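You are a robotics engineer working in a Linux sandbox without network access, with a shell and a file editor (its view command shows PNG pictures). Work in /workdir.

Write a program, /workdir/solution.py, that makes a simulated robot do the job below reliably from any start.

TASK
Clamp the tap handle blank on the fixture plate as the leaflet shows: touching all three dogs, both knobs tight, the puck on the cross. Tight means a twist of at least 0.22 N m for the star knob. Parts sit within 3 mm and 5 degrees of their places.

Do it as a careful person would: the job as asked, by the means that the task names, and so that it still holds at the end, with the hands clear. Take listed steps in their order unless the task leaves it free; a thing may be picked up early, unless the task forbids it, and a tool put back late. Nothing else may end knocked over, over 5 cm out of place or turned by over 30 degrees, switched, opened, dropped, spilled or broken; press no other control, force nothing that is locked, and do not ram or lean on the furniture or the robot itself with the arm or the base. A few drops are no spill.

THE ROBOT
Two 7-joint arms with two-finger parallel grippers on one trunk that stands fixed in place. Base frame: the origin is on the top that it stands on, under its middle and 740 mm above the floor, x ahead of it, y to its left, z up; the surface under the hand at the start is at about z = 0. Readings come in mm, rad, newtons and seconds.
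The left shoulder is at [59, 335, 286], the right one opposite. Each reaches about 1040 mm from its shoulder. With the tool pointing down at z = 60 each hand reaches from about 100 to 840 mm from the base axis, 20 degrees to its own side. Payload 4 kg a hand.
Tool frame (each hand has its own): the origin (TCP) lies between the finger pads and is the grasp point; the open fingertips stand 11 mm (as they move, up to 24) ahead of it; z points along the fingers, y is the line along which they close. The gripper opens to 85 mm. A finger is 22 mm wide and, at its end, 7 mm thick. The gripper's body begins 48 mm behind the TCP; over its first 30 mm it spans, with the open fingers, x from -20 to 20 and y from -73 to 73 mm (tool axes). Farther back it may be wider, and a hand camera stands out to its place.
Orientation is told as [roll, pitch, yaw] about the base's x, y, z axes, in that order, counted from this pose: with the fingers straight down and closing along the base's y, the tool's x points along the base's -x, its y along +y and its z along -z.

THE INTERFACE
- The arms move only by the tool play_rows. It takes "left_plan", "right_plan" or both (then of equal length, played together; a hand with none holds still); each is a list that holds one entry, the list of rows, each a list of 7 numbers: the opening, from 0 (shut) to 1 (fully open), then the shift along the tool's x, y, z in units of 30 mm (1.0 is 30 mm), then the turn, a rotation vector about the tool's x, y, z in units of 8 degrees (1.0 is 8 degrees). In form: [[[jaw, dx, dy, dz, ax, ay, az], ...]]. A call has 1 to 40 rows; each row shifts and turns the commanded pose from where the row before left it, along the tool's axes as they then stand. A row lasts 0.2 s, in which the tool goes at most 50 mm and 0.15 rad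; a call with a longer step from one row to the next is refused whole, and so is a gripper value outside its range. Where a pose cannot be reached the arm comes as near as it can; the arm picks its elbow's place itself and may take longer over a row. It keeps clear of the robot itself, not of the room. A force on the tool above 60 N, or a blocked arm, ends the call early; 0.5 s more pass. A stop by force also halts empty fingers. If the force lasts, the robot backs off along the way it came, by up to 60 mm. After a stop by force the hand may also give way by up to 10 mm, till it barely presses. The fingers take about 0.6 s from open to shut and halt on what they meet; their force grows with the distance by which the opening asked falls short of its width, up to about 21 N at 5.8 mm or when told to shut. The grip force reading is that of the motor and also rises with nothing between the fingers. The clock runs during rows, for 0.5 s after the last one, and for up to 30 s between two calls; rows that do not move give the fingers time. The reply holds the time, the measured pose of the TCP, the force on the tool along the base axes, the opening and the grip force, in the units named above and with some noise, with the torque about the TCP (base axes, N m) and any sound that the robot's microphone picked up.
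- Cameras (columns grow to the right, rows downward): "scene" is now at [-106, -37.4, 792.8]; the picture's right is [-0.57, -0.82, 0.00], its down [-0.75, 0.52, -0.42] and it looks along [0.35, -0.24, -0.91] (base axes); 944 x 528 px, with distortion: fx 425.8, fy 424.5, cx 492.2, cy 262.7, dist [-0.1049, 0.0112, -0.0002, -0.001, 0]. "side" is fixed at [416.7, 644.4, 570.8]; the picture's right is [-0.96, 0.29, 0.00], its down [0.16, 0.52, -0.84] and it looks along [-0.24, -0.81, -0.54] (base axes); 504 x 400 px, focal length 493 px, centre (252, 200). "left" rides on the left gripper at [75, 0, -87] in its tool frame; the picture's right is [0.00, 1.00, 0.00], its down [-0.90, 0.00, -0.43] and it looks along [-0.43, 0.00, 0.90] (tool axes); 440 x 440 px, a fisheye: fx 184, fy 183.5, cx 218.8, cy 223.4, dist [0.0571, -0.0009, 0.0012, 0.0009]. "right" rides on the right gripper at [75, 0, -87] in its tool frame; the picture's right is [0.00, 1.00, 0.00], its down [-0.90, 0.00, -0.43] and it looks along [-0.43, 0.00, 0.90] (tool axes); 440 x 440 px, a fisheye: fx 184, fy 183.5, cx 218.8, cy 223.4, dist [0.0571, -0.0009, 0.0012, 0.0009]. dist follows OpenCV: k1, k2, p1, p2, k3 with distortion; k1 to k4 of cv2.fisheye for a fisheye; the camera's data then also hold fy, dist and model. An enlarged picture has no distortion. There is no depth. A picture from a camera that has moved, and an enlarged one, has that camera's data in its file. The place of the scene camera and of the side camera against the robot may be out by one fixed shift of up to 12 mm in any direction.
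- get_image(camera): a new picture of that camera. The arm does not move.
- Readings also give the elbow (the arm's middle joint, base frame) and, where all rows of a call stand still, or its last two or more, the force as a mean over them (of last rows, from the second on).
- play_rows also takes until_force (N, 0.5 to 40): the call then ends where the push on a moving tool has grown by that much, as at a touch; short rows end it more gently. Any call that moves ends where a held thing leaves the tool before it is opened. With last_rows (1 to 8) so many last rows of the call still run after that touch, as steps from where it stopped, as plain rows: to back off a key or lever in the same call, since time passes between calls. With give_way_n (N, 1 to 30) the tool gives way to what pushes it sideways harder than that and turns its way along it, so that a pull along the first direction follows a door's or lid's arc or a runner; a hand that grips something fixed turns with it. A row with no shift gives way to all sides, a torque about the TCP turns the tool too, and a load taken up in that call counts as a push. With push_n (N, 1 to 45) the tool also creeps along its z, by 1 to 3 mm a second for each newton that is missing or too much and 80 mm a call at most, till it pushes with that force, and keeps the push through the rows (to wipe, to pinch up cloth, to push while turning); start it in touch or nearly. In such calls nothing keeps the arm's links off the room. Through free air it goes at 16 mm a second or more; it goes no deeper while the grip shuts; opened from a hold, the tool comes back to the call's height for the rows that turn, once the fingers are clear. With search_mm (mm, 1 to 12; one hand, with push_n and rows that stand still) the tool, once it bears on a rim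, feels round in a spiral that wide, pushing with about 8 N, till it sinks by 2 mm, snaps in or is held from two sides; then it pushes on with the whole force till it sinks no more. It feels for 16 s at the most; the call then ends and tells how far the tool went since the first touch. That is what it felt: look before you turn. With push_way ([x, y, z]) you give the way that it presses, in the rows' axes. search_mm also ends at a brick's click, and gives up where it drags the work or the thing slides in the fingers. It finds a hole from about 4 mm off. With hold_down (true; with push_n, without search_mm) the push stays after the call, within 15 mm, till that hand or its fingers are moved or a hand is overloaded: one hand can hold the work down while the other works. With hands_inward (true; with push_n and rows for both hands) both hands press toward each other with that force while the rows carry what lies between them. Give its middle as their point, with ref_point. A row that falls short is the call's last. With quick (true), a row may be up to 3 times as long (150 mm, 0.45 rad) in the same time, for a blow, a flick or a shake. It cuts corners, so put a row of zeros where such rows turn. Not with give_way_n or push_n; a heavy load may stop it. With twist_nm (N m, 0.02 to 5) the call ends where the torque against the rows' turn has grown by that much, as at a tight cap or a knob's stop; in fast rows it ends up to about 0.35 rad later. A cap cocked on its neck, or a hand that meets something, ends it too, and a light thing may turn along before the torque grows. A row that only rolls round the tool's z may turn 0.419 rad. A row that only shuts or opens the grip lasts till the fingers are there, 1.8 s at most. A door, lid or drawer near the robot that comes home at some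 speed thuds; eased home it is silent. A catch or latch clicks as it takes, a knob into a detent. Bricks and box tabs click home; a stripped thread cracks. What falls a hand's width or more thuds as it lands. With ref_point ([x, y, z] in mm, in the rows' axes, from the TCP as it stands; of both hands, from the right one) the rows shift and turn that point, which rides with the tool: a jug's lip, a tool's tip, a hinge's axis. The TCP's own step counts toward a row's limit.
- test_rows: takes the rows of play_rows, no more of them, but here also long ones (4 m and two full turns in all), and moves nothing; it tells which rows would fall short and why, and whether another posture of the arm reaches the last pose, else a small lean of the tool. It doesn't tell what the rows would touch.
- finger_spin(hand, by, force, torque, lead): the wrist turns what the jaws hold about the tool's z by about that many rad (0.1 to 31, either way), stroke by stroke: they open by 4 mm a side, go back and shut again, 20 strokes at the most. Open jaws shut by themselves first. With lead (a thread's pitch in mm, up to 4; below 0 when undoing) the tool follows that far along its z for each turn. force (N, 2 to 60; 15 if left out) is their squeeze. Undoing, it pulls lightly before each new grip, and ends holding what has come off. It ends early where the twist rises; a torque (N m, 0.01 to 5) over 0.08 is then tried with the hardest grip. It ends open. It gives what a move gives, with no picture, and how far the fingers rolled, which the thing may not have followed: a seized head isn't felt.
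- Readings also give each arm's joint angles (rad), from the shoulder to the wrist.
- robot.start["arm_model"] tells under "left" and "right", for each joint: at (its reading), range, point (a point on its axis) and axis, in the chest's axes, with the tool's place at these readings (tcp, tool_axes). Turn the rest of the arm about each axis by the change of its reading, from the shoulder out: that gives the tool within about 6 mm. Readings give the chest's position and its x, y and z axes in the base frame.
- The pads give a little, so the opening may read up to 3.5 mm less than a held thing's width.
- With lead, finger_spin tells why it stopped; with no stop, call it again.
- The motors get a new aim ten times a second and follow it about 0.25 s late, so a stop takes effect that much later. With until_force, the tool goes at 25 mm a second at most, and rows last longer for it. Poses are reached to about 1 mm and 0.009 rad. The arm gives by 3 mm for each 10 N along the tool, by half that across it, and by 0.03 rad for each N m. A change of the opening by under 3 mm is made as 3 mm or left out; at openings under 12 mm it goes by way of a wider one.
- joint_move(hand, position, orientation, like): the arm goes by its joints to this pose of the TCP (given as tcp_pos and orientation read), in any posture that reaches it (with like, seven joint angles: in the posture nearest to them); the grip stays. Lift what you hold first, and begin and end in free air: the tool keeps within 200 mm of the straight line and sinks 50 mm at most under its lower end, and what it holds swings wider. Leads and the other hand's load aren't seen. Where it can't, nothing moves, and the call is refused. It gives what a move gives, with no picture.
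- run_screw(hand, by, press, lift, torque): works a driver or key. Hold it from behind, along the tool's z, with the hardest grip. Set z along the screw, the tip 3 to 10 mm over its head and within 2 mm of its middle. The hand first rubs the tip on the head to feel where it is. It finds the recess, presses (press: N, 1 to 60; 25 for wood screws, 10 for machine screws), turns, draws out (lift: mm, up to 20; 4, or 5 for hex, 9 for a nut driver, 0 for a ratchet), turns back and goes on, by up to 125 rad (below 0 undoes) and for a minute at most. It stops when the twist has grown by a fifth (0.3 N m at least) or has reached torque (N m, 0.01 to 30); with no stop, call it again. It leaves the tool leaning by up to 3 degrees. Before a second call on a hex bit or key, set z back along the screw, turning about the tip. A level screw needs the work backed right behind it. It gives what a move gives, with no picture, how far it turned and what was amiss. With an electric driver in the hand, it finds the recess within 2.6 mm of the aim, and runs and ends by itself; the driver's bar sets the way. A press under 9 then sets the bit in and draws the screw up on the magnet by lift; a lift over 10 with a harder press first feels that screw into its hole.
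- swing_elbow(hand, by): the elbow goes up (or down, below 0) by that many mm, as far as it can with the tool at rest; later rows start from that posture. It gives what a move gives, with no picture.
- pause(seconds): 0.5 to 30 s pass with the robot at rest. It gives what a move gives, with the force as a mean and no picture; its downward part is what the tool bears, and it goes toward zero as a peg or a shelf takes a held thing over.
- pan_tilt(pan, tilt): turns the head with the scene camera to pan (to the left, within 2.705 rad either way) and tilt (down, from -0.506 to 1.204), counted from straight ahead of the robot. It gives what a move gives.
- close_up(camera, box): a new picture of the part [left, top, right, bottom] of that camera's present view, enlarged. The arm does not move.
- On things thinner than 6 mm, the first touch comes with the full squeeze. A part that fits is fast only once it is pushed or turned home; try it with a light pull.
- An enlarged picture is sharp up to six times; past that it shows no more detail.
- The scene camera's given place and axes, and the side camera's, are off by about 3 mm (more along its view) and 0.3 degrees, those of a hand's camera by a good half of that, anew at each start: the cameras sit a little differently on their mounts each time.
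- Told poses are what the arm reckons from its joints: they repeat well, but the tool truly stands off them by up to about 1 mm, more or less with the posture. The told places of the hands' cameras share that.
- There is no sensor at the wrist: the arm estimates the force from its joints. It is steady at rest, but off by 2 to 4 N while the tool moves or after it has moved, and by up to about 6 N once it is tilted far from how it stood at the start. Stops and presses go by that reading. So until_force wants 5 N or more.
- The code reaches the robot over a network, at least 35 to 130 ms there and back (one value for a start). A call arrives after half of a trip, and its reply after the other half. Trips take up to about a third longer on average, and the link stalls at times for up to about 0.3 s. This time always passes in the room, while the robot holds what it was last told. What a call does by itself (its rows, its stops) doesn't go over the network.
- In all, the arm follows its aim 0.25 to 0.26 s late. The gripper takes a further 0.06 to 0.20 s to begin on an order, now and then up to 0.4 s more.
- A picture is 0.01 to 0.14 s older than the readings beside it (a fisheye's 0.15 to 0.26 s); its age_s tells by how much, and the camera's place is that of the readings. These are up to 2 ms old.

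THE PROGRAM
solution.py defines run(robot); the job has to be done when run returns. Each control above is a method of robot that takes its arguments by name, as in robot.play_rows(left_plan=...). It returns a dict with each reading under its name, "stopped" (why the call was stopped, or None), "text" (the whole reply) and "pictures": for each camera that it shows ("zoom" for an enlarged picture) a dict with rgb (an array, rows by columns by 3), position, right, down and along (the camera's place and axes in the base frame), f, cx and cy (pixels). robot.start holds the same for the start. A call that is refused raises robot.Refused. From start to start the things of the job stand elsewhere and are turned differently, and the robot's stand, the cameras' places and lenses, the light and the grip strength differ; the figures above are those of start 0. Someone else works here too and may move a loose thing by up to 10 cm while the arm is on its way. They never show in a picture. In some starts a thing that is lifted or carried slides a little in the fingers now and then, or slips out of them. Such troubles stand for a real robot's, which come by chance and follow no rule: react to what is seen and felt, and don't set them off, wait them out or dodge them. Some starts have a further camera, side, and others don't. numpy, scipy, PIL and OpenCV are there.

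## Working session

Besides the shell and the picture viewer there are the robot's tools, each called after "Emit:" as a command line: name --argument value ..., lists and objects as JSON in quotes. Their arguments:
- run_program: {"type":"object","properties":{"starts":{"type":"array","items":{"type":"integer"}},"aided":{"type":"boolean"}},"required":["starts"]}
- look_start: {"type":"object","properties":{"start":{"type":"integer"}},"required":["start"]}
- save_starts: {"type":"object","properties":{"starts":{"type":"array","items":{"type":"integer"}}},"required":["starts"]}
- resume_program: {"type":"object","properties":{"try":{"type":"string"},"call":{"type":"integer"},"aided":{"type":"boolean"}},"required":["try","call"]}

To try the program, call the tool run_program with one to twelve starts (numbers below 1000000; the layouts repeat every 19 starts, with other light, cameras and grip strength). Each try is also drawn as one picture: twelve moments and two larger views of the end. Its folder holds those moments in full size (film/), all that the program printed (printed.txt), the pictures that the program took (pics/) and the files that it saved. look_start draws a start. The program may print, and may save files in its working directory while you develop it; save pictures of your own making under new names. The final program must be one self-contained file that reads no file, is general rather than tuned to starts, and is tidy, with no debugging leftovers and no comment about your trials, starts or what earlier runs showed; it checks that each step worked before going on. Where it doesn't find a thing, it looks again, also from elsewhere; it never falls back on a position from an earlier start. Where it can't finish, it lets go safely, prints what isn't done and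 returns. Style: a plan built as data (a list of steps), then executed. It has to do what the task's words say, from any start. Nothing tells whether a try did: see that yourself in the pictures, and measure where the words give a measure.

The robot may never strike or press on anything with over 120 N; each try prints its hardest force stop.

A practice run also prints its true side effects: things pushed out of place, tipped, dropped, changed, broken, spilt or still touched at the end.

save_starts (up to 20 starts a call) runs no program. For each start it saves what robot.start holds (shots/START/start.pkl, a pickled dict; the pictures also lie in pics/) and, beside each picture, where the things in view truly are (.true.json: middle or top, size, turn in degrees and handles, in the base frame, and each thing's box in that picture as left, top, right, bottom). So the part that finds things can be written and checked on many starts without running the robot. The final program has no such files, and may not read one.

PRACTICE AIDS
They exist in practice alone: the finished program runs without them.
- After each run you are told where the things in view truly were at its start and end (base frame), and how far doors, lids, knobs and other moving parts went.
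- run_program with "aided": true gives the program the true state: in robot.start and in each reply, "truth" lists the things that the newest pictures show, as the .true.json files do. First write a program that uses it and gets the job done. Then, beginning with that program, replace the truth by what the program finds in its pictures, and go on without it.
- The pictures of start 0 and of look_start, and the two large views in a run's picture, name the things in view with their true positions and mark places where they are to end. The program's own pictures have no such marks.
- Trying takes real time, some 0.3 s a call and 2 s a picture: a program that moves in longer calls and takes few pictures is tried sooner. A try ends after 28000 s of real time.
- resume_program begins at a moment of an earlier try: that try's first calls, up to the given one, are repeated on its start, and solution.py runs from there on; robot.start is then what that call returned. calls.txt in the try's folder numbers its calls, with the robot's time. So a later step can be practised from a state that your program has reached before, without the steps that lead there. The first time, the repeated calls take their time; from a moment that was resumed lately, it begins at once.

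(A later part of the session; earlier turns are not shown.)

```bash
cd /workdir; cat src/p1*.py src/p2*.py
```

```text
"""Clamp the tap handle blank on the fixture plate, in the order that the leaflet gives.

Poses are 4x4 matrices in the base frame. Lengths are in mm; angles are in degrees, joint angles in rad.
"""
import copy
import functools
import itertools
from collections import Counter
from dataclasses import dataclass

import cv2
import numpy as np
from scipy.spatial.transform import Rotation


class Trouble(Exception):
    """A move or a step did not turn out as meant."""


# ---------------------------------------------------------------- geometry

X, Y, Z = np.eye(3)
DOWN = np.diag([-1.0, 1.0, -1.0, 1.0])  # a tool with its fingers straight down


def norm(vectors):
    return np.linalg.norm(vectors, axis=-1)


def unit(vectors):
    return vectors / np.maximum(norm(vectors), 1e-9)[..., None]


def frame(axes, origin):
    pose = np.zeros(np.broadcast_shapes(np.shape(axes)[:-2], np.shape(origin)[:-1]) + (4, 4))
    pose[..., :3, :3], pose[..., :3, 3], pose[..., 3, 3] = axes, origin, 1
    return pose


def shift(x=0.0, y=0.0, z=0.0):
    return frame(np.eye(3), np.stack(np.broadcast_arrays(x, y, z), -1))


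def spin(vectors):
    """The rotation matrices of rotation vectors (rad)."""
    vectors = np.asarray(vectors, float)
    return Rotation.from_rotvec(vectors.reshape(-1, 3)).as_matrix().reshape(vectors.shape + (3,))


def turn(axis, degrees):
    return frame(spin(np.radians(degrees)[..., None] * axis), np.zeros(3))


def inverse(pose):
    back = np.swapaxes(pose[..., :3, :3], -1, -2)
    return frame(back, -(back @ pose[..., :3, 3:])[..., 0])


def carry(pose, points):
    """Points (n, 3), given in the frame of each pose, in the frame that the poses are given in."""
    return points @ np.swapaxes(pose[..., :3, :3], -1, -2) + pose[..., None, :3, 3]


def origin(pose):
    return pose[..., :3, 3]


def rotation_between(a, b):
    """The rotation vector (rad, base axes) that turns pose a into pose b."""
    matrix = b[..., :3, :3] @ np.swapaxes(a[..., :3, :3], -1, -2)
    return Rotation.from_matrix(matrix.reshape(-1, 3, 3)).as_rotvec().reshape(matrix.shape[:-1])


def apart(a, b):
    """How far two poses are apart, in mm and in degrees."""
    trace = (a[..., :3, :3] * b[..., :3, :3]).sum((-1, -2))
    return norm(origin(a) - origin(b)), np.degrees(np.arccos(np.clip((trace - 1) / 2, -1, 1)))


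def angle(a, b):
    return np.degrees(np.arccos(np.clip((unit(a) * unit(b)).sum(-1), -1, 1)))


def tilt(pose):
    return angle(pose[..., :3, 2], Z)


def heading(pose):
    return np.degrees(np.arctan2(pose[..., 1, 0], pose[..., 0, 0]))


def best_of(rated):
    """Of pairs of a score and a candidate, the one with the highest score."""
    return max(rated, key=lambda pair: pair[0], default=(0, None))


def grid(*values):
    """All combinations of the values, as one flat array for each."""
    return [axis.ravel() for axis in np.meshgrid(*values, indexing='ij')]


# ---------------------------------------------------------------- the things of the job

@dataclass(frozen=True)
class Solid:
    """An upright prism: a box or, if round, a cylinder, which may have lobes. A box may slope down to its nose."""
    x: float
    y: float
    half_x: float
    half_y: float
    low: float
    high: float
    round: bool = False
    colour: str = ''
    lobe_depth: float = 0.0
    bevel: float = 0.0
    nose: tuple = (0.0, 0.0)  # length and drop of the slope


def box(length, width, low, high, x=0.0, y=0.0, **looks):
    return Solid(x, y, length / 2, width / 2, low, high, **looks)


def rod(diameter, low, high, x=0.0, y=0.0, **looks):
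    return Solid(x, y, diameter / 2, diameter / 2, low, high, True, **looks)


def circle(diameter, x, y, z, lobe_depth=0.0):
    around = np.linspace(0, 2 * np.pi, 49)
    radius = diameter / 2 - lobe_depth * np.sin(3 * around) ** 2
    return np.c_[x + radius * np.cos(around), y + radius * np.sin(around), np.full(49, z)]


PLATE_TOP = 18.0
STUDS = [(-90, -20), (90, -20)]
HOLES = [(u, v) for u in range(-135, 136, 45) for v in (-65, -20, 25, 70) if (u, v) not in STUDS]
FIXTURES = ('plate', 'board', 'leaflet')
PARTS = {'blank': 1, 'strip': 1, 'bar': 2, 'puck': 1, 'dog': 3, 'knob': 2, 'post': 2}  # how many there are of each
SYMMETRY = {'plate': 360, 'blank': 180, 'strip': 180, 'bar': 360, 'puck': 15, 'dog': 15, 'knob': 60, 'post': 15}
WIDTHS = {'blank': 55, 'strip': 55, 'bar': 24, 'puck': 30, 'dog': 16, 'knob': 37.5, 'post': 22}  # between the fingers

SOLIDS = {
    'plate': [box(320, 180, 0, PLATE_TOP)] + [rod(8, PLATE_TOP, 70, *stud) for stud in STUDS],
    'board': [box(230, 200, 0, 12, colour='plywood'), box(40, 170, 12, 28, -80, 0), box(40, 110, 12, 28, -10, 30),
              rod(7, 12, 22, 70, -28), rod(7, 12, 22, 70, 52)],
    'leaflet': [box(308, 420, -2, 0, 154)],
    'dog': [rod(16, 0, 22, colour='brass', bevel=0.3), rod(9.5, -13.5, 0, colour='brass')],
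    'post': [rod(22, 0, 32, colour='grey', bevel=0.2), rod(9.5, -13.5, 0, colour='grey')],
    'knob': [rod(41.8, 11.5, 23, colour='grey', lobe_depth=5, bevel=0.5), rod(18, 0, 11.5)],
    'puck': [rod(30, 0, 12, colour='blue', bevel=0.2), rod(24.7, 12, 16)],
    'strip': [box(250, 55, 0, 8, colour='fibreboard')],
    'blank': [box(250, 55, 0, 24, colour='walnut')],
    'bar': [box(103, 24, 0, 12, -4.5, colour='red', nose=(17, 9))],
    'column': [rod(94, 0, 345)],
    'guard': [rod(112, 0, 345)],  # the room that the robot keeps free round a column
    'mast': [rod(110, 0, 55), box(170, 76, 50, 120, -15), rod(84, 110, 900, -55)],
    'link': [rod(112, -56, 56)],
}
MARKS = {  # lines that show on a thing's upper side or, at z = 0, on its underside
    'plate': [circle(10, *hole, PLATE_TOP) for hole in HOLES],
    'board': [circle(10.5, *hole, 28) for hole in ((-80, -60), (-80, 0), (-80, 60), (-10, 0), (-10, 60))],
    'blank': [circle(diameter, 0, 0, 24) for diameter in (37.7, 41.9)],
    'bar': [circle(9.6, 0, 0, 12), circle(9.6, 0, 0, 0), np.array([[30, -12, 12], [30, 12, 12]])],
}
FACES = {  # the height and the colour of an upper and a lower face
    'puck': [(16, 'steel'), (0, 'blue')], 'knob': [(23, 'grey'), (0, 'brass')],
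}
EXTENT = {kind: max(np.hypot(abs(s.x) + s.half_x, abs(s.y) + s.half_y) for s in solids) + 20
          for kind, solids in SOLIDS.items()}


def is_round(kind):
    return SOLIDS[kind][0].round


def attitudes(tilts, step=360, spins=(0,)):
    """Ways to stand or lie: spun about the own axis, then tilted toward azimuths a step apart."""
    tilts, azimuths, spins = grid(tilts, np.arange(0, 360, step), spins)
    return (turn(Z, azimuths) @ turn(Y, tilts) @ turn(Z, spins))[(tilts % 180 > 0) | (azimuths == 0)]


@dataclass(eq=False)
class Thing:
    kind: str
    pose: np.ndarray

    @property
    def centre(self):
        solid = SOLIDS[self.kind][0]
        return (self.pose @ [solid.x, solid.y, (solid.low + solid.high) / 2, 1])[:3]

    @property
    def bottom(self):
        return carry(self.pose, rim_points(self.kind))[:, 2].min()

    def turn_by(self, vector):
        """Turns the thing about its centre by a rotation vector (rad)."""
        self.pose = frame(spin(vector), self.centre) @ shift(*-self.centre) @ self.pose


def solid_distance(solid, points):
    """The signed distance from a solid of points given in its thing's frame."""
    def outside(a, b):
        return np.sqrt(np.maximum(a, 0) ** 2 + np.maximum(b, 0) ** 2) + np.minimum(np.maximum(a, b), 0)

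    x, y, z = points[..., 0] - solid.x, points[..., 1] - solid.y, points[..., 2]
    if solid.round:
        side = np.sqrt(x * x + y * y) - solid.half_x
        if solid.lobe_depth:
            side += solid.lobe_depth * np.sin(3 * np.arctan2(y, x)) ** 2
    else:
        side = outside(np.abs(x) - solid.half_x, np.abs(y) - solid.half_y)
    nose, drop = solid.nose
    top = solid.high - drop * np.clip((x - solid.half_x) / nose + 1, 0, 1) if nose else solid.high
    return outside(side, np.maximum(solid.low - z, z - top))


@functools.cache
def rims_of(solid):
    """The closed upper and lower outline of a solid."""
    if solid.round:
        return (circle(2 * (solid.half_x - solid.bevel), solid.x, solid.y, solid.high - solid.bevel / 2, solid.lobe_depth),
                circle(2 * solid.half_x, solid.x, solid.y, solid.low, solid.lobe_depth))
    x, y, (nose, drop) = solid.half_x, solid.half_y, solid.nose
    side = [(-x, y, 0), (x - nose, y, 0), (x, y, -drop)] if nose else [(-x, y, 0), (x, y, 0)]
    upper = np.array([*(np.array(side) * [1, -1, 1]), *side[::-1], (-x, -y, 0)]) + [solid.x, solid.y, solid.high]
    return upper, upper * [1, 1, 0] + solid.low * Z


def rim_points(kind):
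    return np.vstack([rim for solid in SOLIDS[kind] for rim in rims_of(solid)])


@functools.cache
def balls_of(kind):
    """Balls (x, y, z, radius) that fill a thing."""
    balls = []
    for solid in SOLIDS[kind]:
        half = np.array([solid.half_x, solid.half_y, (solid.high - solid.low) / 2])
        radius = min(half.min(), 8)
        spans = [np.linspace(radius - h, h - radius, int(np.ceil((h - radius) / 7)) + 1) for h in half]
        points = np.stack(grid(*spans), -1)
        if solid.round:
            points[:, :2] = unit(points[:, :2]) * np.abs(points[:, :2]).max(1, keepdims=True)
        balls += [[*point, radius] for point in points + [solid.x, solid.y, (solid.high + solid.low) / 2]]
    return np.array(balls)


def carry_balls(pose, balls):
    return np.c_[carry(pose, balls[:, :3]), balls[:, 3]]


def fingertip(opening):
    """How far the fingertips stand ahead of the TCP."""
    return np.sqrt(57.1 ** 2 - (opening / 2 - 5) ** 2) - 32.9


def gripper_balls(opening):
    """Balls (x, y, z, radius) that fill the gripper, in the tool frame; the first eight are the fingertips' corners."""
    tip, half = fingertip(opening), opening / 2
    knuckle, crank = np.array([half + 21.5, tip - 55]), np.array([52.5 + opening / 14, -66 - opening / 4.5])
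    finger = [(x, half + y, tip, 0) for x in (-11, 11) for y in (0, 7)]
    finger += [(x, half + 3.5, tip - z, 3.5) for x in (-7.5, 0, 7.5) for z in (3.5, 9, 15, 22, 29, 36)]
    finger += [(x, half + 7, tip - z, 6.5) for x in (-4.5, 4.5) for z in (13, 22, 31)]
    finger += [(0, half + 10, tip - 41, 11)]
    finger += [(x, half + 8, tip - 51, 9.5) for x in (-8, 8)]
    finger += [(x, *point, 10) for x in (-9.5, 9.5) for point in np.linspace(knuckle, crank, 4)]
    balls = [(x, side * y, z, radius) for x, y, z, radius in finger for side in (1, -1)]
    balls += [(0, y, z, 21) for y in (-20, 0, 20) for z in (-68, -88)]
    balls += [(0, 0, -118, 40), (0, 0, -145, 40), (-38, 0, -98, 20), (-38, 0, -114, 20), (52, 0, -105, 18),
              (83, 0, -100, 24)]
    balls += [(57, y, -155, 27) for y in (-28, 0, 28)] + [(0, 0, z, 46) for z in (-185, -225, -265, -310)]
    return np.array(balls, float)


def lowest(poses, balls):
    """The height of the lowest point of balls that ride with the poses."""
    heights = (poses[..., 2, :3] @ ball[:3] - ball[3] for ball in balls)
    return functools.reduce(np.minimum, heights) + poses[..., 2, 3]


class World:
    """What is known to stand on the table. Beyond the area of the job the hands keep high."""

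    def __init__(self, things=()):
        self.things = list(things)
        self.lost = []  # things that are no longer where they were last known to be
        self.area = None

    def all(self, kind):
        return [thing for thing in self.things if thing.kind == kind]

    @property
    def plate(self):
        return self.all('plate')[0]

    def add(self, thing):
        self.things.append(thing)
        if thing.kind != 'leaflet':
            places = carry(thing.pose, np.vstack(rims_of(SOLIDS[thing.kind][0])))[:, :2]
            corners = np.vstack([places - 100, places + 100, *(() if self.area is None else self.area)])
            self.area = corners.min(0), corners.max(0)

    def forget(self, thing):
        self.things.remove(thing)
        self.lost.append(thing)

    def without(self, thing):
        return World(other for other in self.things if other is not thing)

    def missing(self, kind):
        return PARTS[kind] - len(self.all(kind))

    def distance_to_limits(self, points, floor):
        """The distance of points from a floor over the table and from the limits that the hands keep within."""
        x, y, z = np.moveaxis(points, -1, 0)
        if self.area is None:
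            above = z - 270
        else:
            inside = np.minimum(points[..., :2] - self.area[0], self.area[1] - points[..., :2]).min(-1)
            above = np.minimum(z - floor, np.maximum(inside, z - 170))
        return np.minimum(above, np.minimum(640 - x, 830 - np.abs(y)))

    def distance_to_things(self, points, others=(), ignore=()):
        """The distance of points from the nearest thing, up to 70 mm."""
        flat = points.reshape(-1, 3)
        nearest = np.full(len(flat), 70.0)
        bounds = flat[:, :2].min(0), flat[:, :2].max(0)
        for thing in [*self.things, *others]:
            place = origin(thing.pose)[:2]
            if thing in ignore or norm(place - np.clip(place, *bounds)) > EXTENT[thing.kind] + 70:
                continue
            local = carry(inverse(thing.pose), flat)
            for solid in SOLIDS[thing.kind]:
                near = np.flatnonzero((np.abs(local[:, 0] - solid.x) < solid.half_x + 70)
                                      & (np.abs(local[:, 1] - solid.y) < solid.half_y + 70)
                                      & (local[:, 2] < solid.high + 70))
                nearest[near] = np.minimum(nearest[near], solid_distance(solid, local[near]))
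        return nearest.reshape(points.shape[:-1])

    def distance(self, points, others=(), ignore=(), floor=0.0):
        return np.minimum(self.distance_to_limits(points, floor), self.distance_to_things(points, others, ignore))
```

```bash
cd /workdir; cat src/p3*.py src/p4*.py
```

```text
# ---------------------------------------------------------------- the arms

FULL_OPENING = 85.0
HIGH = 88.0  # the height that hands and loads keep when they travel


class Arm:
    """One arm: its kinematics, its free paths and its moves."""

    def __init__(self, cell, side, start):
        self.cell, self.side = cell, side
        self.opening = min(FULL_OPENING, start[side + '_width'])
        self.held, self.hold, self.held_width = None, None, 0  # the load, its pose in the tool frame and its width
        self.failures, self.out_of_reach = [], []  # tool poses at which something went wrong, or that it can't take
        model = start['arm_model'][side]
        chest = frame(np.transpose(start['chest axes']), start['chest position'])
        self.at, self.limits = np.array(model['at']), np.array(model['range'])
        self.points = carry(chest, np.array(model['point']))
        self.axes = unit(np.array(model['axis']) @ chest[:3, :3].T)
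        self.model_tool = chest @ frame(np.transpose(model['tool_axes']), model['tcp'])
        self.twists = np.zeros((7, 4, 4))
        self.twists[:, :3, :3] = np.cross(np.eye(3), self.axes[:, None])
        self.twists[:, :3, 3] = np.cross(self.points, self.axes)
        self.upright, points, axes = self.forward(np.zeros(7))
        self.signs = np.sign([axis[1 if joint % 2 else 2] for joint, axis in enumerate(axes)])
        self.shoulder = np.array([*points[0, :2], points[1, 2]])
        self.lengths = np.diff([*points[1::2, 2], self.upright[2, 3]])
        self.column, self.guard = (Thing(kind, shift(*self.shoulder[:2])) for kind in ('column', 'guard'))
        outward = np.sign(self.shoulder[1])
        self.rest = shift(*(self.shoulder + [170, 295 * outward, 50])) @ turn(Z, 180 + 60 * outward) @ DOWN
        self.at_rest = self.as_obstacles(self.posture(self.rest)[0])

    # readings

    def reading(self, name):
        return np.array(self.cell.reply[f'{self.side}_{name}'], float)

    @property
    def pose(self):
        axes = Rotation.from_euler('xyz', self.reading('orientation')).as_matrix()
        return frame(axes, self.reading('tcp_pos')) @ DOWN

    @property
    def joints(self):
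        return self.reading('joint angles')

    @property
    def width(self):
        return float(self.reading('width'))

    @property
    def resting(self):
        return apart(self.pose, self.rest)[0] < 20

    # kinematics

    def forward(self, joints):
        """The tool's pose and a point and the axis of each joint."""
        change = (joints - self.at)[..., None, None]
        links = np.eye(4) + np.sin(change) * self.twists + (1 - np.cos(change)) * (self.twists @ self.twists)
        for joint in range(1, 7):
            links[..., joint, :, :] = links[..., joint - 1, :, :] @ links[..., joint, :, :]
        points = carry(links, self.points[:, None])[..., 0, :]
        return links[..., 6, :, :] @ self.model_tool, points, (links[..., :3, :3] @ self.axes[..., None])[..., 0]

    def posture(self, poses):
        """Rough joint angles for tool poses with the elbow up, and how far (rad) they keep from all limits."""
        upper, fore, hand = self.lengths
        x, y, z = np.moveaxis(origin(poses) - hand * poses[..., :3, 2] - self.shoulder, -1, 0)
        span = np.sqrt(x * x + y * y + z * z)
        bend = np.arccos(np.clip((span ** 2 - upper ** 2 - fore ** 2) / (2 * upper * fore), -1, 1))
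        swing = np.arctan2(y, x)
        lift = np.arctan2(np.hypot(x, y), z) - np.arctan2(fore * np.sin(bend), upper + fore * np.cos(bend))
        forearm = spin(swing[..., None] * Z) @ spin((lift + bend)[..., None] * Y)
        wrist = np.swapaxes(forearm, -1, -2) @ poses[..., :3, :3] @ self.upright[:3, :3].T
        joints = self.signs * np.stack([swing, lift, 0 * swing, bend, np.arctan2(wrist[..., 1, 2], wrist[..., 0, 2]),
                                        np.arccos(np.clip(wrist[..., 2, 2], -1, 1)),
                                        np.arctan2(wrist[..., 2, 1], -wrist[..., 2, 0])], -1)
        room = np.minimum(joints - self.limits[:, 0], self.limits[:, 1] - joints) - [0.9, 0, 0, 0, 1.3, 0, 0.25]
        return joints, np.minimum(room.min(-1), np.minimum(bend - 0.35, np.abs(joints[..., 5]) - 0.25))

    def solve(self, pose, joints):
        """The joint angles for a tool pose, near the given ones."""
        for _ in range(6):
            tool, points, axes = self.forward(joints)
            miss = np.r_[(origin(pose) - origin(tool)) / 300, rotation_between(tool, pose)]
            jacobian = np.hstack([np.cross(axes, origin(tool) - points) / 300, axes])
            joints = joints + jacobian @ np.linalg.solve(jacobian.T @ jacobian + 1e-3 * np.eye(6), miss)
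        return joints

    def effort(self, poses, since=None):
        """A cost of going to tool poses: about the seconds it takes, more near joint limits, infinite beyond."""
        joints, room = self.posture(poses)
        seconds = np.abs(joints - (self.joints if since is None else since)).max(-1) / 0.6
        return np.where(room > 0.04, seconds + 25 * np.maximum(0, 0.3 - room), np.inf)

    # free paths

    def link_points(self, joints):
        shoulder, elbow, wrist = np.moveaxis(self.forward(joints)[1][..., 1::2, None, :], -3, 0)
        share = np.linspace(0.2, 1, 5)[:, None]
        return np.concatenate([shoulder + share * (elbow - shoulder), elbow + share * (wrist - elbow)], -2)

    def as_obstacles(self, joints):
        points = [*self.link_points(joints), *carry(self.forward(joints)[0], np.outer([-30, -110, -200], Z))]
        return [Thing('link', shift(*point)) for point in points]

    @property
    def other(self):
        return next(arm for arm in self.cell.arms if arm is not self)

    def link_clearance(self, joints, others=None):
        """How far the upper arm and forearm keep from everything; the other arm counts as resting unless given."""
        body = [self.cell.mast, self.other.guard, *(others or self.other.at_rest)]
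        return self.cell.world.distance(self.link_points(joints), body).min(-1) - 50

    def balls(self):
        """The balls of the gripper and of what it holds."""
        if self.held is None:
            return gripper_balls(self.opening)
        return np.vstack([gripper_balls(self.width), carry_balls(self.hold, balls_of(self.held.kind))])

    def clearance(self, poses, balls, ignore=(), floor=0.0, others=None):
        """How far balls that ride with the tool keep from everything, at each of the poses."""
        body = self.cell.trunk + (others or self.other.at_rest)
        return (self.cell.world.distance(carry(poses, balls[:, :3]), body, ignore, floor) - balls[:, 3]).min(-1)

    def body_clearance(self, poses, others=None):
        """How far the hand keeps from the robot, which guards itself against it as if it were fully open."""
        balls = gripper_balls(FULL_OPENING)
        body = World([self.cell.mast, self.guard, self.other.guard, *(others or self.other.at_rest)])
        return (body.distance_to_things(carry(poses, balls[:, :3])) - balls[:, 3]).min(-1)

    def route(self, goal):
        """Tool poses along a free way to the goal, or None."""
        start, balls = self.pose, self.balls()
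        others = self.other.as_obstacles(self.other.joints)
        ends = self.clearance(np.array([start, goal]), balls, floor=HIGH - 18, others=others)
        first, last = self.joints, self.solve(goal, self.posture(goal)[0])
        middle = self.posture(shift(*(self.shoulder + [300, -0.45 * self.shoulder[1], 20])) @ turn(Z, 180) @ DOWN)[0]
        raised = [[self.solve(shift(z=rise) @ start, first), self.solve(shift(z=rise) @ goal, last)]
                  for rise in (40, 90, 160)]
        ways = [[], raised[0][:1], raised[0][1:], *raised, [middle], [raised[1][0], middle, raised[1][1]]]
        for growth, vias in itertools.product((0.1, 0.0), ways):
            stops = [first, *vias, last]
            joints = np.vstack([np.linspace(a, b, int(np.abs(a - b).max() / 0.04) + 2)
                                for a, b in zip(stops, stops[1:])])
            if np.abs(np.clip(joints, *self.limits.T) - joints).max() > 0.02:
                continue
            poses = self.forward(joints)[0]
            share = np.linspace(0, 1, len(poses))[:, None]
            poses[:, :3, 3] += (1 - share) * origin(start - poses[0]) + share * origin(goal - poses[-1])
            wanted = np.minimum(15, np.minimum(ends[0] - 2 + growth * apart(poses, start)[0],
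                                               ends[1] - 2 + growth * apart(poses, goal)[0]))
            links, body = self.link_clearance(joints, others), self.body_clearance(poses, others)
            if (growth or wanted.min() > 0) and links.min() > min(0, links[0] - 10) and body.min() > min(4, *body[[0, -1]] - 2) \
                    and (self.clearance(poses, balls, floor=HIGH - 18, others=others) >= wanted).all():
                return [*poses[1:-1], goal]
        return None

    # moves

    def rows(self, poses, step=40.0, twist=7.5):
        """Rows that lead from the present pose along the poses, each of at most `step` mm and `twist` degrees."""
        path = np.array([self.pose, *poses])
        length, swing = apart(path[:-1], path[1:])
        marks = np.r_[0, np.cumsum(np.maximum(np.maximum(length / step, swing / twist), 1e-6))]
        rows, last = [], path[0]
        for mark in np.linspace(0, marks[-1], int(np.ceil(marks[-1])) + 1)[1:]:
            leg = min(np.searchsorted(marks, mark), len(poses))
            a, b, share = path[leg - 1], path[leg], (mark - marks[leg - 1]) / (marks[leg] - marks[leg - 1])
            pose = frame(spin(share * rotation_between(a, b)) @ a[:3, :3], origin(a + share * (b - a)))
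            change = inverse(last) @ pose
            rows.append(self.row(origin(change), np.degrees(rotation_between(np.eye(4), change))))
            last = pose
        return rows

    def row(self, move=(0, 0, 0), degrees=(0, 0, 0)):
        return [self.opening / FULL_OPENING, *(float(mm) / 30 for mm in move), *(float(d) / 8 for d in degrees)]

    def play(self, rows, **options):
        """Plays rows; tells why they were stopped, or None."""
        for first in range(0, len(rows), 40):
            self.cell.call('play_rows', **{self.side + '_plan': [rows[first:first + 40]]}, **options)
            if self.held and self.width < 4:
                thing = self.give_up_load()
                raise Trouble(f'the {thing.kind} slipped out of the fingers')
            if self.cell.reply['stopped']:
                break
        return self.cell.reply['stopped']

    def can_follow(self, *poses):
        return 'fall short' not in self.cell.robot.test_rows(**{self.side + '_plan': [self.rows(poses)]})['text']

    def go(self, *poses):
        """Moves through free air and checks that the hand has arrived."""
        length = apart(self.pose, poses[-1])[0]
        stopped = self.play(self.rows(poses) + [self.row()])
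        distance, degrees = apart(self.pose, poses[-1])
        if stopped or distance > 6 + 0.015 * length or degrees > 2.5:
            self.fail(poses[-1], f'the {self.side} hand did not arrive ({stopped or "it fell short"})')

    def travel(self, goal):
        path = self.route(goal)
        if path is None:
            self.fail(goal, f'no free way for the {self.side} hand')
        self.go(*path)
        elbows = self.forward(np.array([self.joints, self.posture(goal)[0]]))[1][:, 3]
        if norm(elbows[1] - elbows[0]) > 90:
            self.cell.call('swing_elbow', hand=self.side, by=float(elbows[1, 2] - elbows[0, 2] + 10))

    def feel(self, goal, beyond=(0, 0, 0), force=7.0):
        """Moves gently to the goal and on by `beyond`, unless it meets something; tells how far it is from the goal."""
        left = apart(self.pose, goal)[0]
        while True:
            stopped = self.play(self.rows([shift(*beyond) @ goal], step=5) + [self.row()], until_force=force)
            before, left = left, apart(self.pose, goal)[0]
            if not stopped or left < 1.5 or before - left < 1:
                return left

    def settle(self, goal):
        """Works off the last millimetre to a goal."""
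        for _ in range(3):
            if apart(self.pose, goal)[0] > 0.6:
                self.go(goal)

    def roll(self, degrees, lead=0.0, step=23.9, **options):
        """Rolls the tool about its z, following a thread's lead; tells why it was stopped, or None."""
        count = int(abs(degrees) // step) + 1
        return self.play([self.row(lead * degrees / 360 / count * Z, degrees / count * Z)] * count, **options)

    def own_axes(self, vector):
        return [float(part) for part in vector @ self.pose[:3, :3]]

    def set_opening(self, opening):
        self.opening = float(np.clip(opening, 0, FULL_OPENING))
        self.play([self.row()])

    def give_up_load(self):
        """Notes that the fingers no longer hold their load, which then has to be looked for."""
        thing, self.held = self.held, None
        thing.pose = self.pose @ self.hold
        self.cell.world.lost.append(thing)
        return thing

    def fail(self, pose, message):
        self.failures.append(pose)
        raise Trouble(message)


# ---------------------------------------------------------------- cameras

def picture_pose(picture):
    return frame(np.column_stack([picture['right'], picture['down'], picture['along']]), picture['position'])


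class Camera:
    """The scene camera or a hand's camera, with the correction found for its mount."""

    def __init__(self, cell, name, picture, arm=None):
        self.cell, self.name, self.lens, self.arm = cell, name, picture, arm
        self.mount = inverse(arm.pose) @ picture_pose(picture) if arm else picture_pose(picture)
        self.correction = np.eye(4)
        self.stiffness = 0.3 / np.repeat([2.0, 0.003] if arm else [8.0, 0.005], 3) ** 2  # against shifts and turns
        logs = np.log(picture['rgb'].reshape(-1, 3) + 8.0)
        self.cast = np.median(logs - logs[:, 1:2], 0)  # the tint of the light

    @property
    def pose(self):
        return self.arm.pose @ self.mount if self.arm else self.mount

    def pixels(self, points):
        """Where points, given in the camera's frame, lie in its plain picture."""
        sideways = np.maximum(norm(points[:, :2]), 1e-9)
        off_axis = np.arctan2(sideways, points[:, 2])
        if self.lens.get('model') != 'fisheye':
            off_axis = np.tan(np.minimum(off_axis, 1.0))
        k1, k2 = self.lens.get('dist', (0, 0))[:2]
        radius = self.lens['f'] * off_axis * (1 + k1 * off_axis ** 2 + k2 * off_axis ** 4)
        return [self.lens['cx'], self.lens['cy']] + points[:, :2] * (radius / sideways)[:, None]

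    def look(self, point, half_width):
        """An enlarged picture of what lies within half_width (mm) to either side of the point."""
        size = np.array(self.lens['rgb'].shape[1::-1])
        local = carry(inverse(self.pose), np.array([point], float))[0]
        half = half_width * norm(local) / local[2] * np.array([1, size[1] / size[0], 0])
        corners = self.pixels(local + half * [[-1, -1, 0], [1, -1, 0], [-1, 1, 0], [1, 1, 0]])
        low = np.clip([corners[::2, 0].max(), corners[:2, 1].max()], 0, size - 20)
        high = np.clip([corners[1::2, 0].min(), corners[2:, 1].min()], low + 20, size)
        reply = self.cell.robot.close_up(camera=self.name, box=[int(round(edge)) for edge in (*low, *high)])
        view = View(self, reply['pictures']['zoom'])
        if self.arm:
            view.cover(carry_balls(self.arm.pose, gripper_balls(self.arm.width)))
        return view
```

```bash
cd /workdir; cat src/p5*.py
```

```text
# ---------------------------------------------------------------- finding things by their edges

COLOURS = {  # how well a pixel's log(red/green) and log(green/blue) fit a material, from 0 to 1
    'brass': lambda rg, gb: (gb - 0.45) / 0.2,
    'grey': lambda rg, gb: (0.33 - np.abs(rg + gb)) / 0.12,
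    'blue': lambda rg, gb: (-rg - gb - 0.2) / 0.2,
    'steel': lambda rg, gb: (rg + gb + 0.4) / 0.2,
    'red': lambda rg, gb: (rg - 0.4) / 0.2,
    'plywood': lambda rg, gb: (rg + gb - 0.15) / 0.15,
    'fibreboard': lambda rg, gb: np.minimum(gb - rg - 0.01, gb - 0.1) / 0.06,
    'walnut': lambda rg, gb: np.minimum(rg - gb + 0.09, rg - 0.13) / 0.06,
}
DIRECTIONS = 12


class View:
    """An enlarged picture, reduced to its sharp edges and its colours."""

    def __init__(self, camera, picture):
        self.camera, self.told = camera, picture_pose(picture)
        self.focal, self.middle = picture['f'], np.array([picture['cx'], picture['cy']])
        self.rgb = picture['rgb']
        self.size = np.array(self.rgb.shape[1::-1])
        self.hidden = np.zeros(self.rgb.shape[:2], np.uint8)
        smooth = cv2.GaussianBlur(self.rgb.astype(np.float32), (0, 0), 0.8)
        light = cv2.GaussianBlur(smooth, (0, 0), 3) + 15
        across, down = cv2.Sobel(smooth, -1, 1, 0) / light, cv2.Sobel(smooth, -1, 0, 1) / light
        xx, xy, yy = (cv2.transform(a * b, np.ones((1, 3))) for a, b in ((across, across), (across, down), (down, down)))
        self.normal = 0.5 * np.arctan2(2 * xy, xx - yy)
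        slope = np.sqrt(xx + yy)
        rows, columns = np.indices(slope.shape, np.float32)
        cos, sin = np.cos(self.normal), np.sin(self.normal)
        far_back, back, ahead, far_ahead = (
            cv2.remap(slope, columns + step * cos, rows + step * sin, cv2.INTER_LINEAR, borderMode=cv2.BORDER_REPLICATE)
            for step in (-3, -1, 1, 3))
        self.offset = (ahead - back) / np.maximum(2 * (2 * slope - ahead - back), 1e-6)
        noise = np.percentile(slope[::3, ::3], 30)
        crest = np.maximum(slope - (far_back + far_ahead) / 2 - 0.7 * noise, 0) * (np.abs(self.offset) < 0.7)
        self.strength = crest / (crest + 1.5 * noise + 0.01)

    @property
    def pose(self):
        return self.told @ self.camera.correction

    @property
    def eye(self):
        return origin(self.pose)

    def project(self, points):
        local = carry(inverse(self.pose), points)
        return self.middle + self.focal * local[..., :2] / np.maximum(local[..., 2:], 1)

    def rays(self, pixels):
        return np.c_[(pixels - self.middle) / self.focal, np.ones(len(pixels))] @ self.pose[:3, :3].T

    def onto_level(self, rays, height):
        return self.eye[:2] + rays[:, :2] * (height - self.eye[2]) / np.minimum(rays[:, 2:], -0.05)

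    def cover(self, balls):
        """Marks what the balls (base frame) hide."""
        depth = carry(inverse(self.pose), balls[:, :3])[:, 2]
        for pixel, radius, z in zip(self.project(balls[:, :3]), balls[:, 3], depth):
            if z > radius + 10:
                cv2.circle(self.hidden, tuple(map(int, pixel)), int(self.focal * (radius + 1) / z), 1, -1)

    def cover_things(self, things):
        for thing in things:
            for solid in SOLIDS[thing.kind]:
                corners = carry(thing.pose, np.vstack(rims_of(solid)))
                corners = corners[carry(inverse(self.pose), corners)[:, 2] > 60]
                if len(corners):
                    cv2.fillConvexPoly(self.hidden, cv2.convexHull(self.project(corners).astype(np.int32)), 1)

    def without(self, things):
        """The same view with the edges of these things taken out."""
        view = copy.copy(self)
        view.strength = self.strength.copy()
        for thing in things:
            points = outline(thing.kind, thing.pose, self.eye, 1.5)[0]
            radius = int(1.5 + self.focal / norm(thing.centre - self.eye))
            for pixel in self.project(points[self.shows(points)]).astype(int).tolist():
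                cv2.circle(view.strength, pixel, radius, 0, -1)
        return view

    def footprint(self, nearest):
        """The corners of the part of the table that the view takes in."""
        places = self.onto_level(self.rays(self.size * np.array([[0, 0], [0, 1], [1, 0], [1, 1]])), 20)
        return np.clip([places.min(0), places.max(0)], [nearest, -830], [640, 830])

    def index(self, pixels):
        column, row = np.moveaxis(np.clip(np.rint(pixels), 0, self.size - 1).astype(int), -1, 0)
        return row, column

    def shows(self, points):
        pixels = self.project(points)
        return ((pixels > 2) & (pixels < self.size - 3)).all(-1) & (self.hidden[self.index(pixels)] == 0)

    def colour_fit(self, colour, points):
        logs = np.log(self.rgb[self.index(self.project(points))] + 8.0) - self.camera.cast
        return np.clip(COLOURS[colour](logs[..., 0] - logs[..., 1], logs[..., 1] - logs[..., 2]), 0, 1)

    def edge_maps(self, corner, shape, cell, height):
        """The edges as seen on a level grid, one map for each direction, each edge spread by a cell."""
        rows, columns = np.nonzero((self.strength > 0.15) & (self.hidden == 0))
        pixels, normal = np.c_[columns, rows], self.normal[rows, columns]
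        places = self.onto_level(self.rays(pixels), height)
        cells = np.rint((places - corner) / cell).astype(int)
        inside = ((cells >= 0) & (cells < shape)).all(1)
        along = self.onto_level(self.rays((pixels + np.c_[-np.sin(normal), np.cos(normal)])[inside]), height)
        maps = np.zeros((DIRECTIONS, *shape), np.float32)
        np.maximum.at(maps, (direction_of(along - places[inside]), *cells[inside].T), self.strength[rows, columns][inside])
        maps = np.maximum(maps, 0.8 * np.maximum(np.roll(maps, 1, 0), np.roll(maps, -1, 0)))
        maps = np.array([0.3 * layer + 0.7 * cv2.dilate(layer, np.ones((3, 3))) for layer in maps])
        return maps - 0.6 * maps.mean(0)

    def match(self, points, tangents, reach):
        """For model edges: their normals, how far along these the picture's edges lie, and how good these are."""
        sight = points - self.eye
        normals = unit(np.cross(sight, tangents))
        pixels = self.project(points)
        along = unit(self.project(points + 0.1 * tangents) - pixels)
        across = along[:, ::-1] * [1, -1]
        per_mm = ((self.project(points + 0.1 * normals) - pixels) * across).sum(1)[:, None] / 0.1
        steps = np.linspace(-2, 2, int(np.clip(5 * reach * np.median(np.abs(per_mm)), 7, 61)) | 1) * reach
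        index = self.index(pixels[:, None] + (steps * per_mm)[..., None] * across[:, None])
        normal = np.stack([np.cos(self.normal[index]), np.sin(self.normal[index])], -1)
        found = np.stack(index[::-1], -1) + np.clip(self.offset[index], -1, 1)[..., None] * normal
        gaps = ((found - pixels[:, None]) * across[:, None]).sum(-1) / per_mm
        quality = self.strength[index] * (normal * across[:, None]).sum(-1) ** 12 * np.exp(-0.5 * (gaps / reach) ** 2)
        best = np.arange(len(points)), quality.argmax(1)
        return normals, gaps[best], quality[best]


def direction_of(vectors):
    return np.rint(np.arctan2(vectors[:, 1], vectors[:, 0]) / np.pi * DIRECTIONS).astype(int) % DIRECTIONS


def outline(kind, pose, eye, spacing):
    """Evenly spread points on the edges of a thing that show from the eye, and the edges' directions there."""
    eye = carry(inverse(pose), eye[None])[0]
    starts, ends = [], []
    for solid in SOLIDS[kind]:
        upper, lower = rims_of(solid)
        sides = np.diff(lower, axis=0)
        facing = (eye[0] - lower[:-1, 0]) * sides[:, 1] > (eye[1] - lower[:-1, 1]) * sides[:, 0]
        corners = (facing != np.roll(facing, 1)) | (facing & (not solid.round))
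        for a, b, shown in ((upper, upper[1:], facing | (eye[2] > solid.high)),
                            (lower, lower[1:], facing | (eye[2] < solid.low)), (upper, lower[:-1], corners)):
            starts.append(a[:-1][shown])
            ends.append(b[shown])
    for line in MARKS.get(kind, ()):
        if (eye[2] > line[0, 2]) == (line[0, 2] > 0):
            starts.append(line[:-1])
            ends.append(line[1:])
    starts, edges = np.vstack(starts), np.vstack(ends) - np.vstack(starts)
    lengths = norm(np.cross(edges, unit(eye - starts))) + 1e-6
    total = np.cumsum(lengths)
    marks = np.arange(spacing / 2, total[-1], spacing)
    which = np.searchsorted(total, marks)
    points = starts[which] + edges[which] * (1 - (total[which] - marks) / lengths[which])[:, None]
    sight = sight_lines(points, eye)
    shown = np.min([solid_distance(solid, sight).min(1) for solid in SOLIDS[kind]], 0) > -0.3
    return carry(pose, points[shown]), unit(edges[which][shown]) @ pose[:3, :3].T


def sight_lines(points, eye):
    return points[:, None] + unit(eye - points)[:, None] * np.array([1.5, 3, 6, 10, 15, 21, 28, 36, 46, 58])[:, None]


@functools.cache
def skin_of(kind):
    """A kind's colour, and points just inside the solids that have it."""
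    solids = [solid for solid in SOLIDS[kind] if solid.colour]
    points = []
    for solid in solids:
        rim = np.vstack([rim[:-1:max(1, len(rim) // 6)] for rim in rims_of(solid)])
        inward = [solid.x, solid.y, (solid.low + solid.high) / 2] - rim
        points.append(rim + 0.05 * inward + 1.5 * unit(inward))
    return (solids[0].colour, np.vstack(points)) if solids else (None, None)


def search(kind, views, rests, low, high, heights, cell, count):
    """The likeliest poses of a kind with its middle between the places low and high and at one of the heights."""
    height, middle = np.mean(heights), Thing(kind, np.eye(4)).centre
    border = int((EXTENT[kind] * (2 if kind == 'leaflet' else 1) + np.ptp(heights)) / cell) + 4
    inner = np.ceil((high - low) / cell).astype(int) + 1
    corner, shape = low - border * cell, inner + 2 * border
    colour, skin = skin_of(kind)
    level = np.stack([*grid(*(corner[i] + cell * np.arange(shape[i]) for i in range(2))), np.full(shape.prod(), height)], -1)
    layers = [[*view.edge_maps(corner, shape, cell, height),
               (view.colour_fit(colour, level) - 1).reshape(shape).astype(np.float32) if colour else None]
              for view in views]
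    centre = np.r_[(low + high) / 2, height]
    slack = int(np.ptp(heights) / 2 / cell) + 1
    found = []
    for rest in rests:
        pose = shift(*centre) @ rest @ shift(*-middle)
        totals = np.zeros((len(heights), *inner), np.float32)
        for view, maps in zip(views, layers):
            points, tangents = outline(kind, pose, view.eye, max(2.5 * cell, EXTENT[kind] / 12))
            places = view.onto_level(points - view.eye, height)
            directions = direction_of(view.onto_level(points + 0.1 * tangents - view.eye, height) - places)
            parts = [(places, directions, 1 / (len(places) + 6))]
            if colour:
                parts.append((view.onto_level(carry(pose, skin) - view.eye, height), [DIRECTIONS] * len(skin), 0.4 / len(skin)))
            score = 0
            for places, channels, weight in parts:
                cells = np.clip(np.rint((places - centre[:2]) / cell).astype(int) + border - slack, 0, 2 * (border - slack))
                total = np.zeros(inner + 2 * slack, np.float32)
                for channel, (i, j) in zip(channels, cells.tolist()):
                    total += maps[channel][i:i + len(total), j:j + total.shape[1]]
                score = score + weight * total
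            slant = (centre - view.eye)[:2] / (view.eye[2] - height)
            for total, z in zip(totals, heights):
                i, j = np.clip(np.rint(slant * (z - height) / cell).astype(int) + slack, 0, 2 * slack)
                total += score[i:i + inner[0], j:j + inner[1]]
        best = totals.max(0)
        for _ in range(min(count, 4)):
            i, j = np.unravel_index(best.argmax(), best.shape)
            place = np.r_[low + cell * np.array([i, j]), heights[totals[:, i, j].argmax()]]
            found.append((best[i, j] / len(views), shift(*(place - centre)) @ pose))
            near = int(12 / cell)
            best[max(0, i - near):i + near, max(0, j - near):j + near] = -9
    return sorted(found, key=lambda item: -item[0])


def in_sight(points, thing, view, world):
    """Which points of a thing lie in a view, with no other thing before them."""
    shown = view.shows(points)
    if world:
        shown &= world.distance_to_things(sight_lines(points, view.eye), ignore=[thing]).min(1) > -1
    return shown


def evidence(thing, view, world, reach):
    """The thing's edges that the view can show, matched with the picture's; and the share of all edges that they are."""
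    points, tangents = outline(thing.kind, thing.pose, view.eye, np.clip(EXTENT[thing.kind] / 35, 1, 4))
    shown = in_sight(points, thing, view, world)
    if not shown.any():
        return points[:0], points[:0], points[:0, 0], points[:0, 0], 0.0
    return points[shown], *view.match(points[shown], tangents[shown], reach), shown.mean()


def support(thing, views, world=None):
    """How well the views bear a thing's pose out (0 to 1), and the share of its edges that they can show."""
    matches = [evidence(thing, view, world, 0.25 + 0.7 * norm(thing.centre - view.eye) / view.focal) for view in views]
    quality = np.concatenate([match[3] for match in matches])
    score = quality.sum() / (len(quality) + 10)
    colour, skin = skin_of(thing.kind)
    if colour:
        points = carry(thing.pose, skin)
        fits = np.concatenate([view.colour_fit(colour, points)[in_sight(points, thing, view, world)] for view in views])
        score *= min(1, 0.3 + 1.4 * fits.mean()) if len(fits) else 1
    for view, ((height, colour), side) in itertools.product(views, zip(FACES.get(thing.kind, ()), (1, -1))):
        points = carry(thing.pose, circle(14, 0, 0, height))
        shown = in_sight(points, thing, view, world)
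        if shown.any() and angle(view.eye - thing.centre, side * thing.pose[:3, 2]) < 70:
            score *= 0.65 + 0.35 * view.colour_fit(colour, points[shown]).mean()
    return score, max(match[4] for match in matches)


ANY_WAY = np.eye(6)
LEVEL = np.eye(6)[[0, 1, 2, 5]]
SLIDING = np.eye(6)[[0, 1, 5]]
REACHES = (10, 8, 6, 5, 4, 3, 2, 1.4, 1.0, 0.7, 0.5, 0.4)  # how far off edges are looked for, round by round


def fit(thing, views, freedom, world=None, off=2):
    """Moves a thing within its freedom (rows of shifts and turns) until its edges lie on those of the views."""
    for reach in REACHES[REACHES.index(off):]:
        points, normals, gaps, quality = (np.concatenate(parts) for parts in
                                          zip(*(evidence(thing, view, world, reach)[:4] for view in views)))
        jacobian = np.c_[normals, np.cross(points - thing.centre, normals) / 20] @ freedom.T
        step = robust_step(jacobian, gaps, quality, reach, 0.15 * np.eye(len(freedom))) @ freedom
        thing.pose = shift(*step[:3]) @ thing.pose
        thing.turn_by(step[3:] / 20)
    return thing


def robust_step(jacobian, gaps, quality, reach, damping, pull=0.0):
    weights = quality
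    for _ in range(3):
        step = np.linalg.solve(jacobian.T * weights @ jacobian + damping, jacobian.T * weights @ gaps + pull)
        weights = quality / (1 + ((gaps - jacobian @ step) / (0.5 * reach)) ** 2)
    return step


def calibrate(plate, views, world=None):
    """Finds the plate's place together with how the cameras of the views sit on their mounts."""
    cameras = list(dict.fromkeys(view.camera for view in views))
    prior = np.concatenate([[0, 0, 0]] + [camera.stiffness for camera in cameras])
    for reach in REACHES[3:]:
        jacobians, gaps, weights = [], [], []
        for view in views:
            points, normals, gap, quality, _ = evidence(plate, view, world, reach)
            jacobian = np.zeros((len(points), len(prior)))
            jacobian[:, :3] = np.c_[normals, np.cross(points - plate.centre, normals)] @ SLIDING.T
            first, axes = 3 + 6 * cameras.index(view.camera), view.pose[:3, :3]
            jacobian[:, first:first + 6] = -np.c_[normals @ axes, np.cross(points - view.eye, normals) @ axes]
            jacobians.append(jacobian)
            gaps.append(gap)
            weights.append(quality)
        state = np.concatenate([[0, 0, 0]] + [np.r_[origin(camera.correction), rotation_between(np.eye(4), camera.correction)]
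                                              for camera in cameras])
        step = robust_step(np.vstack(jacobians), np.concatenate(gaps), np.concatenate(weights), reach,
                           np.diag(prior + 1e-3), -prior * state)
        plate.pose = shift(*step[:2]) @ plate.pose @ turn(Z, np.degrees(step[2]))
        for camera, change in zip(cameras, step[3:].reshape(-1, 6)):
            camera.correction = camera.correction @ frame(spin(change[3:]), change[:3])


@dataclass(frozen=True)
class Sweep:
    """How an overview is searched for a kind."""
    rests: np.ndarray
    height: float  # of the thing's centre
    cell: float
    window: float  # the width searched with one perspective, as a share of the eye's height
    nearest: float = -50.0  # how far ahead of the robot the search begins


SWEEPS = {
    'plate': Sweep(turn(Z, np.arange(0, 360, 3.0)), 9, 3, 1.0),
    'board': Sweep(turn(Z, np.arange(0, 360, 3.0)), 6, 3, 1.0),
    'leaflet': Sweep(turn(Z, np.arange(-20, 21, 2.0)) @ turn(Y, -59.0), 131, 4, 0.12, 420),
    'blank': Sweep(turn(Z, np.arange(0, 180, 2.0)), 32, 3, 0.6),
    'strip': Sweep(turn(Z, np.arange(0, 180, 2.0)), 24, 3, 1.0),
    'bar': Sweep(np.vstack([turn(Z, np.arange(0, 360, 5.0)) @ turn(X, roll) for roll in (0.0, 90.0)]), 26, 2.5, 0.6),
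    'puck': Sweep(attitudes((0, 40, 110), 45), 20, 2, 0.35),
    'dog': Sweep(np.vstack([attitudes((0, 45), 45), attitudes((95,), 20)]), 24, 2, 0.2),
    'knob': Sweep(np.vstack([attitudes((0,), spins=range(0, 60, 15)), attitudes((45,), 45, (0, 30))]), 24, 2, 0.25),
    'post': Sweep(np.vstack([attitudes((0, 45), 45), attitudes((95,), 15)]), 26, 2, 0.18),
}
CLOSE_RESTS = {
    'puck': attitudes((0, 35, 60, 90, 120, 150, 180), 20),
    'dog': attitudes((0, 25, 48, 70, 90, 105, 180), 15),
    'knob': np.vstack([attitudes((0, 180), spins=range(0, 60, 10)), attitudes((30, 52), 20, (0, 20, 40)),
                       attitudes((90, 135), 20, (30,))]),
    'post': attitudes((0, 25, 48, 70, 90, 102, 180), 15),
}
CONFIRMED = 0.42  # the support from which a thing counts as found
MISTAKABLE = {'strip': 0.62}  # what is easily seen in the edges of other things needs more
CONVINCING = 0.5  # the support from which no other pose is tried for a thing that is where it was expected


def sightings(kind, views, world=None):
    """Rough guesses of where things of a kind are in overviews, the likeliest first."""
    sweep, found = SWEEPS[kind], []
    for view in views:
        low, high = view.footprint(sweep.nearest)
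        counts = np.ceil((high - low) / (sweep.window * view.eye[2])).astype(int)
        for index in np.ndindex(*counts):
            first, last = (low + (high - low) * (np.array(index) + side) / counts for side in (0, 1))
            found += [(score, Thing(kind, pose), view) for score, pose in
                      search(kind, [view], sweep.rests, first, last, [sweep.height], sweep.cell, PARTS.get(kind, 1))]
    guesses = []
    for score, guess, view in sorted(found, key=lambda item: -item[0]):
        if score < 0.13 or len(guesses) == 8:
            break
        if world and is_round(kind):
            bring_into_sight(guess, view, world)
        if all(norm(guess.centre - other.centre) > min(EXTENT[kind] / 2, 40) for other in guesses):
            guesses.append(guess)
    return guesses


def bring_into_sight(guess, view, world):
    """What is seen where a flat part would hide it has to lie on that part."""
    steps = np.arange(0, 80, 2.0)[:, None] * unit(view.eye - guess.centre)
    hidden = World(thing for thing in world.things if thing.kind in ('blank', 'strip', 'bar')).distance_to_things(guess.centre + steps) < 0
    if hidden.any():
        guess.pose = shift(*(steps[hidden][-1] + steps[5])) @ guess.pose


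def levelled(thing):
    """A copy of a thing that is turned into the nearest pose in which it would rest on a level top."""
    up = thing.pose[2, :3]
    faces = [Z, -Z, *([unit(up * [1, 1, 0])] if is_round(thing.kind) else [Y, -Y])]
    normal = thing.pose[:3, :3] @ max(faces, key=lambda face: face @ up)
    level = copy.copy(thing)
    level.turn_by(np.radians(angle(normal, Z)) * unit(np.cross(normal, Z)))
    return level


def identify(guess, views, world):
    """The pose that close views from several sides bear out best for a thing near the guess, with its support."""
    kind, place = guess.kind, guess.centre
    if is_round(kind):
        rests, reach, cell, off = CLOSE_RESTS[kind], 20, 1.2, 2
    else:
        yaws = heading(guess.pose) + np.add.outer(range(0, SYMMETRY[kind], 180), range(-6, 7, 2)).ravel()
        rolls = (0, 20, 45, 70, 90, 180, -90, -70, -45, -20) if kind == 'bar' else (0, 20, -20)
        yaws, pitches, rolls = grid(yaws, (0, -6, 6, -13, 13), rolls)
        rests, reach, cell, off = turn(Z, yaws) @ turn(Y, pitches) @ turn(X, rolls), 25, 2.0, 3
    heights = np.arange(max(4, place[2] - 22), place[2] + 23, 2.0)
    things = [Thing(kind, pose) for _, pose in search(kind, views, rests, place[:2] - reach, place[:2] + reach, heights, cell, 1)[:7]]
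    for axis in things[0].pose[:3, :3].T if kind == 'bar' else ():
        things.append(copy.copy(things[0]))
        things[-1].turn_by(np.pi * axis)
    rated = []
    for thing in things:
        fit(thing, views, ANY_WAY, world, off)
        trust = 0.92 if kind == 'bar' and tilt(thing.pose) > 135 else 1  # its plain underside fits too easily
        rated.append((support(thing, views, world)[0] * trust, thing))
        level = levelled(thing)
        if apart(level.pose, thing.pose)[1] < (8 if is_round(kind) else 15):
            rated.append((support(fit(level, views, LEVEL, world, off), views, world)[0] * trust * 1.12, level))
    return best_of(rated)
```

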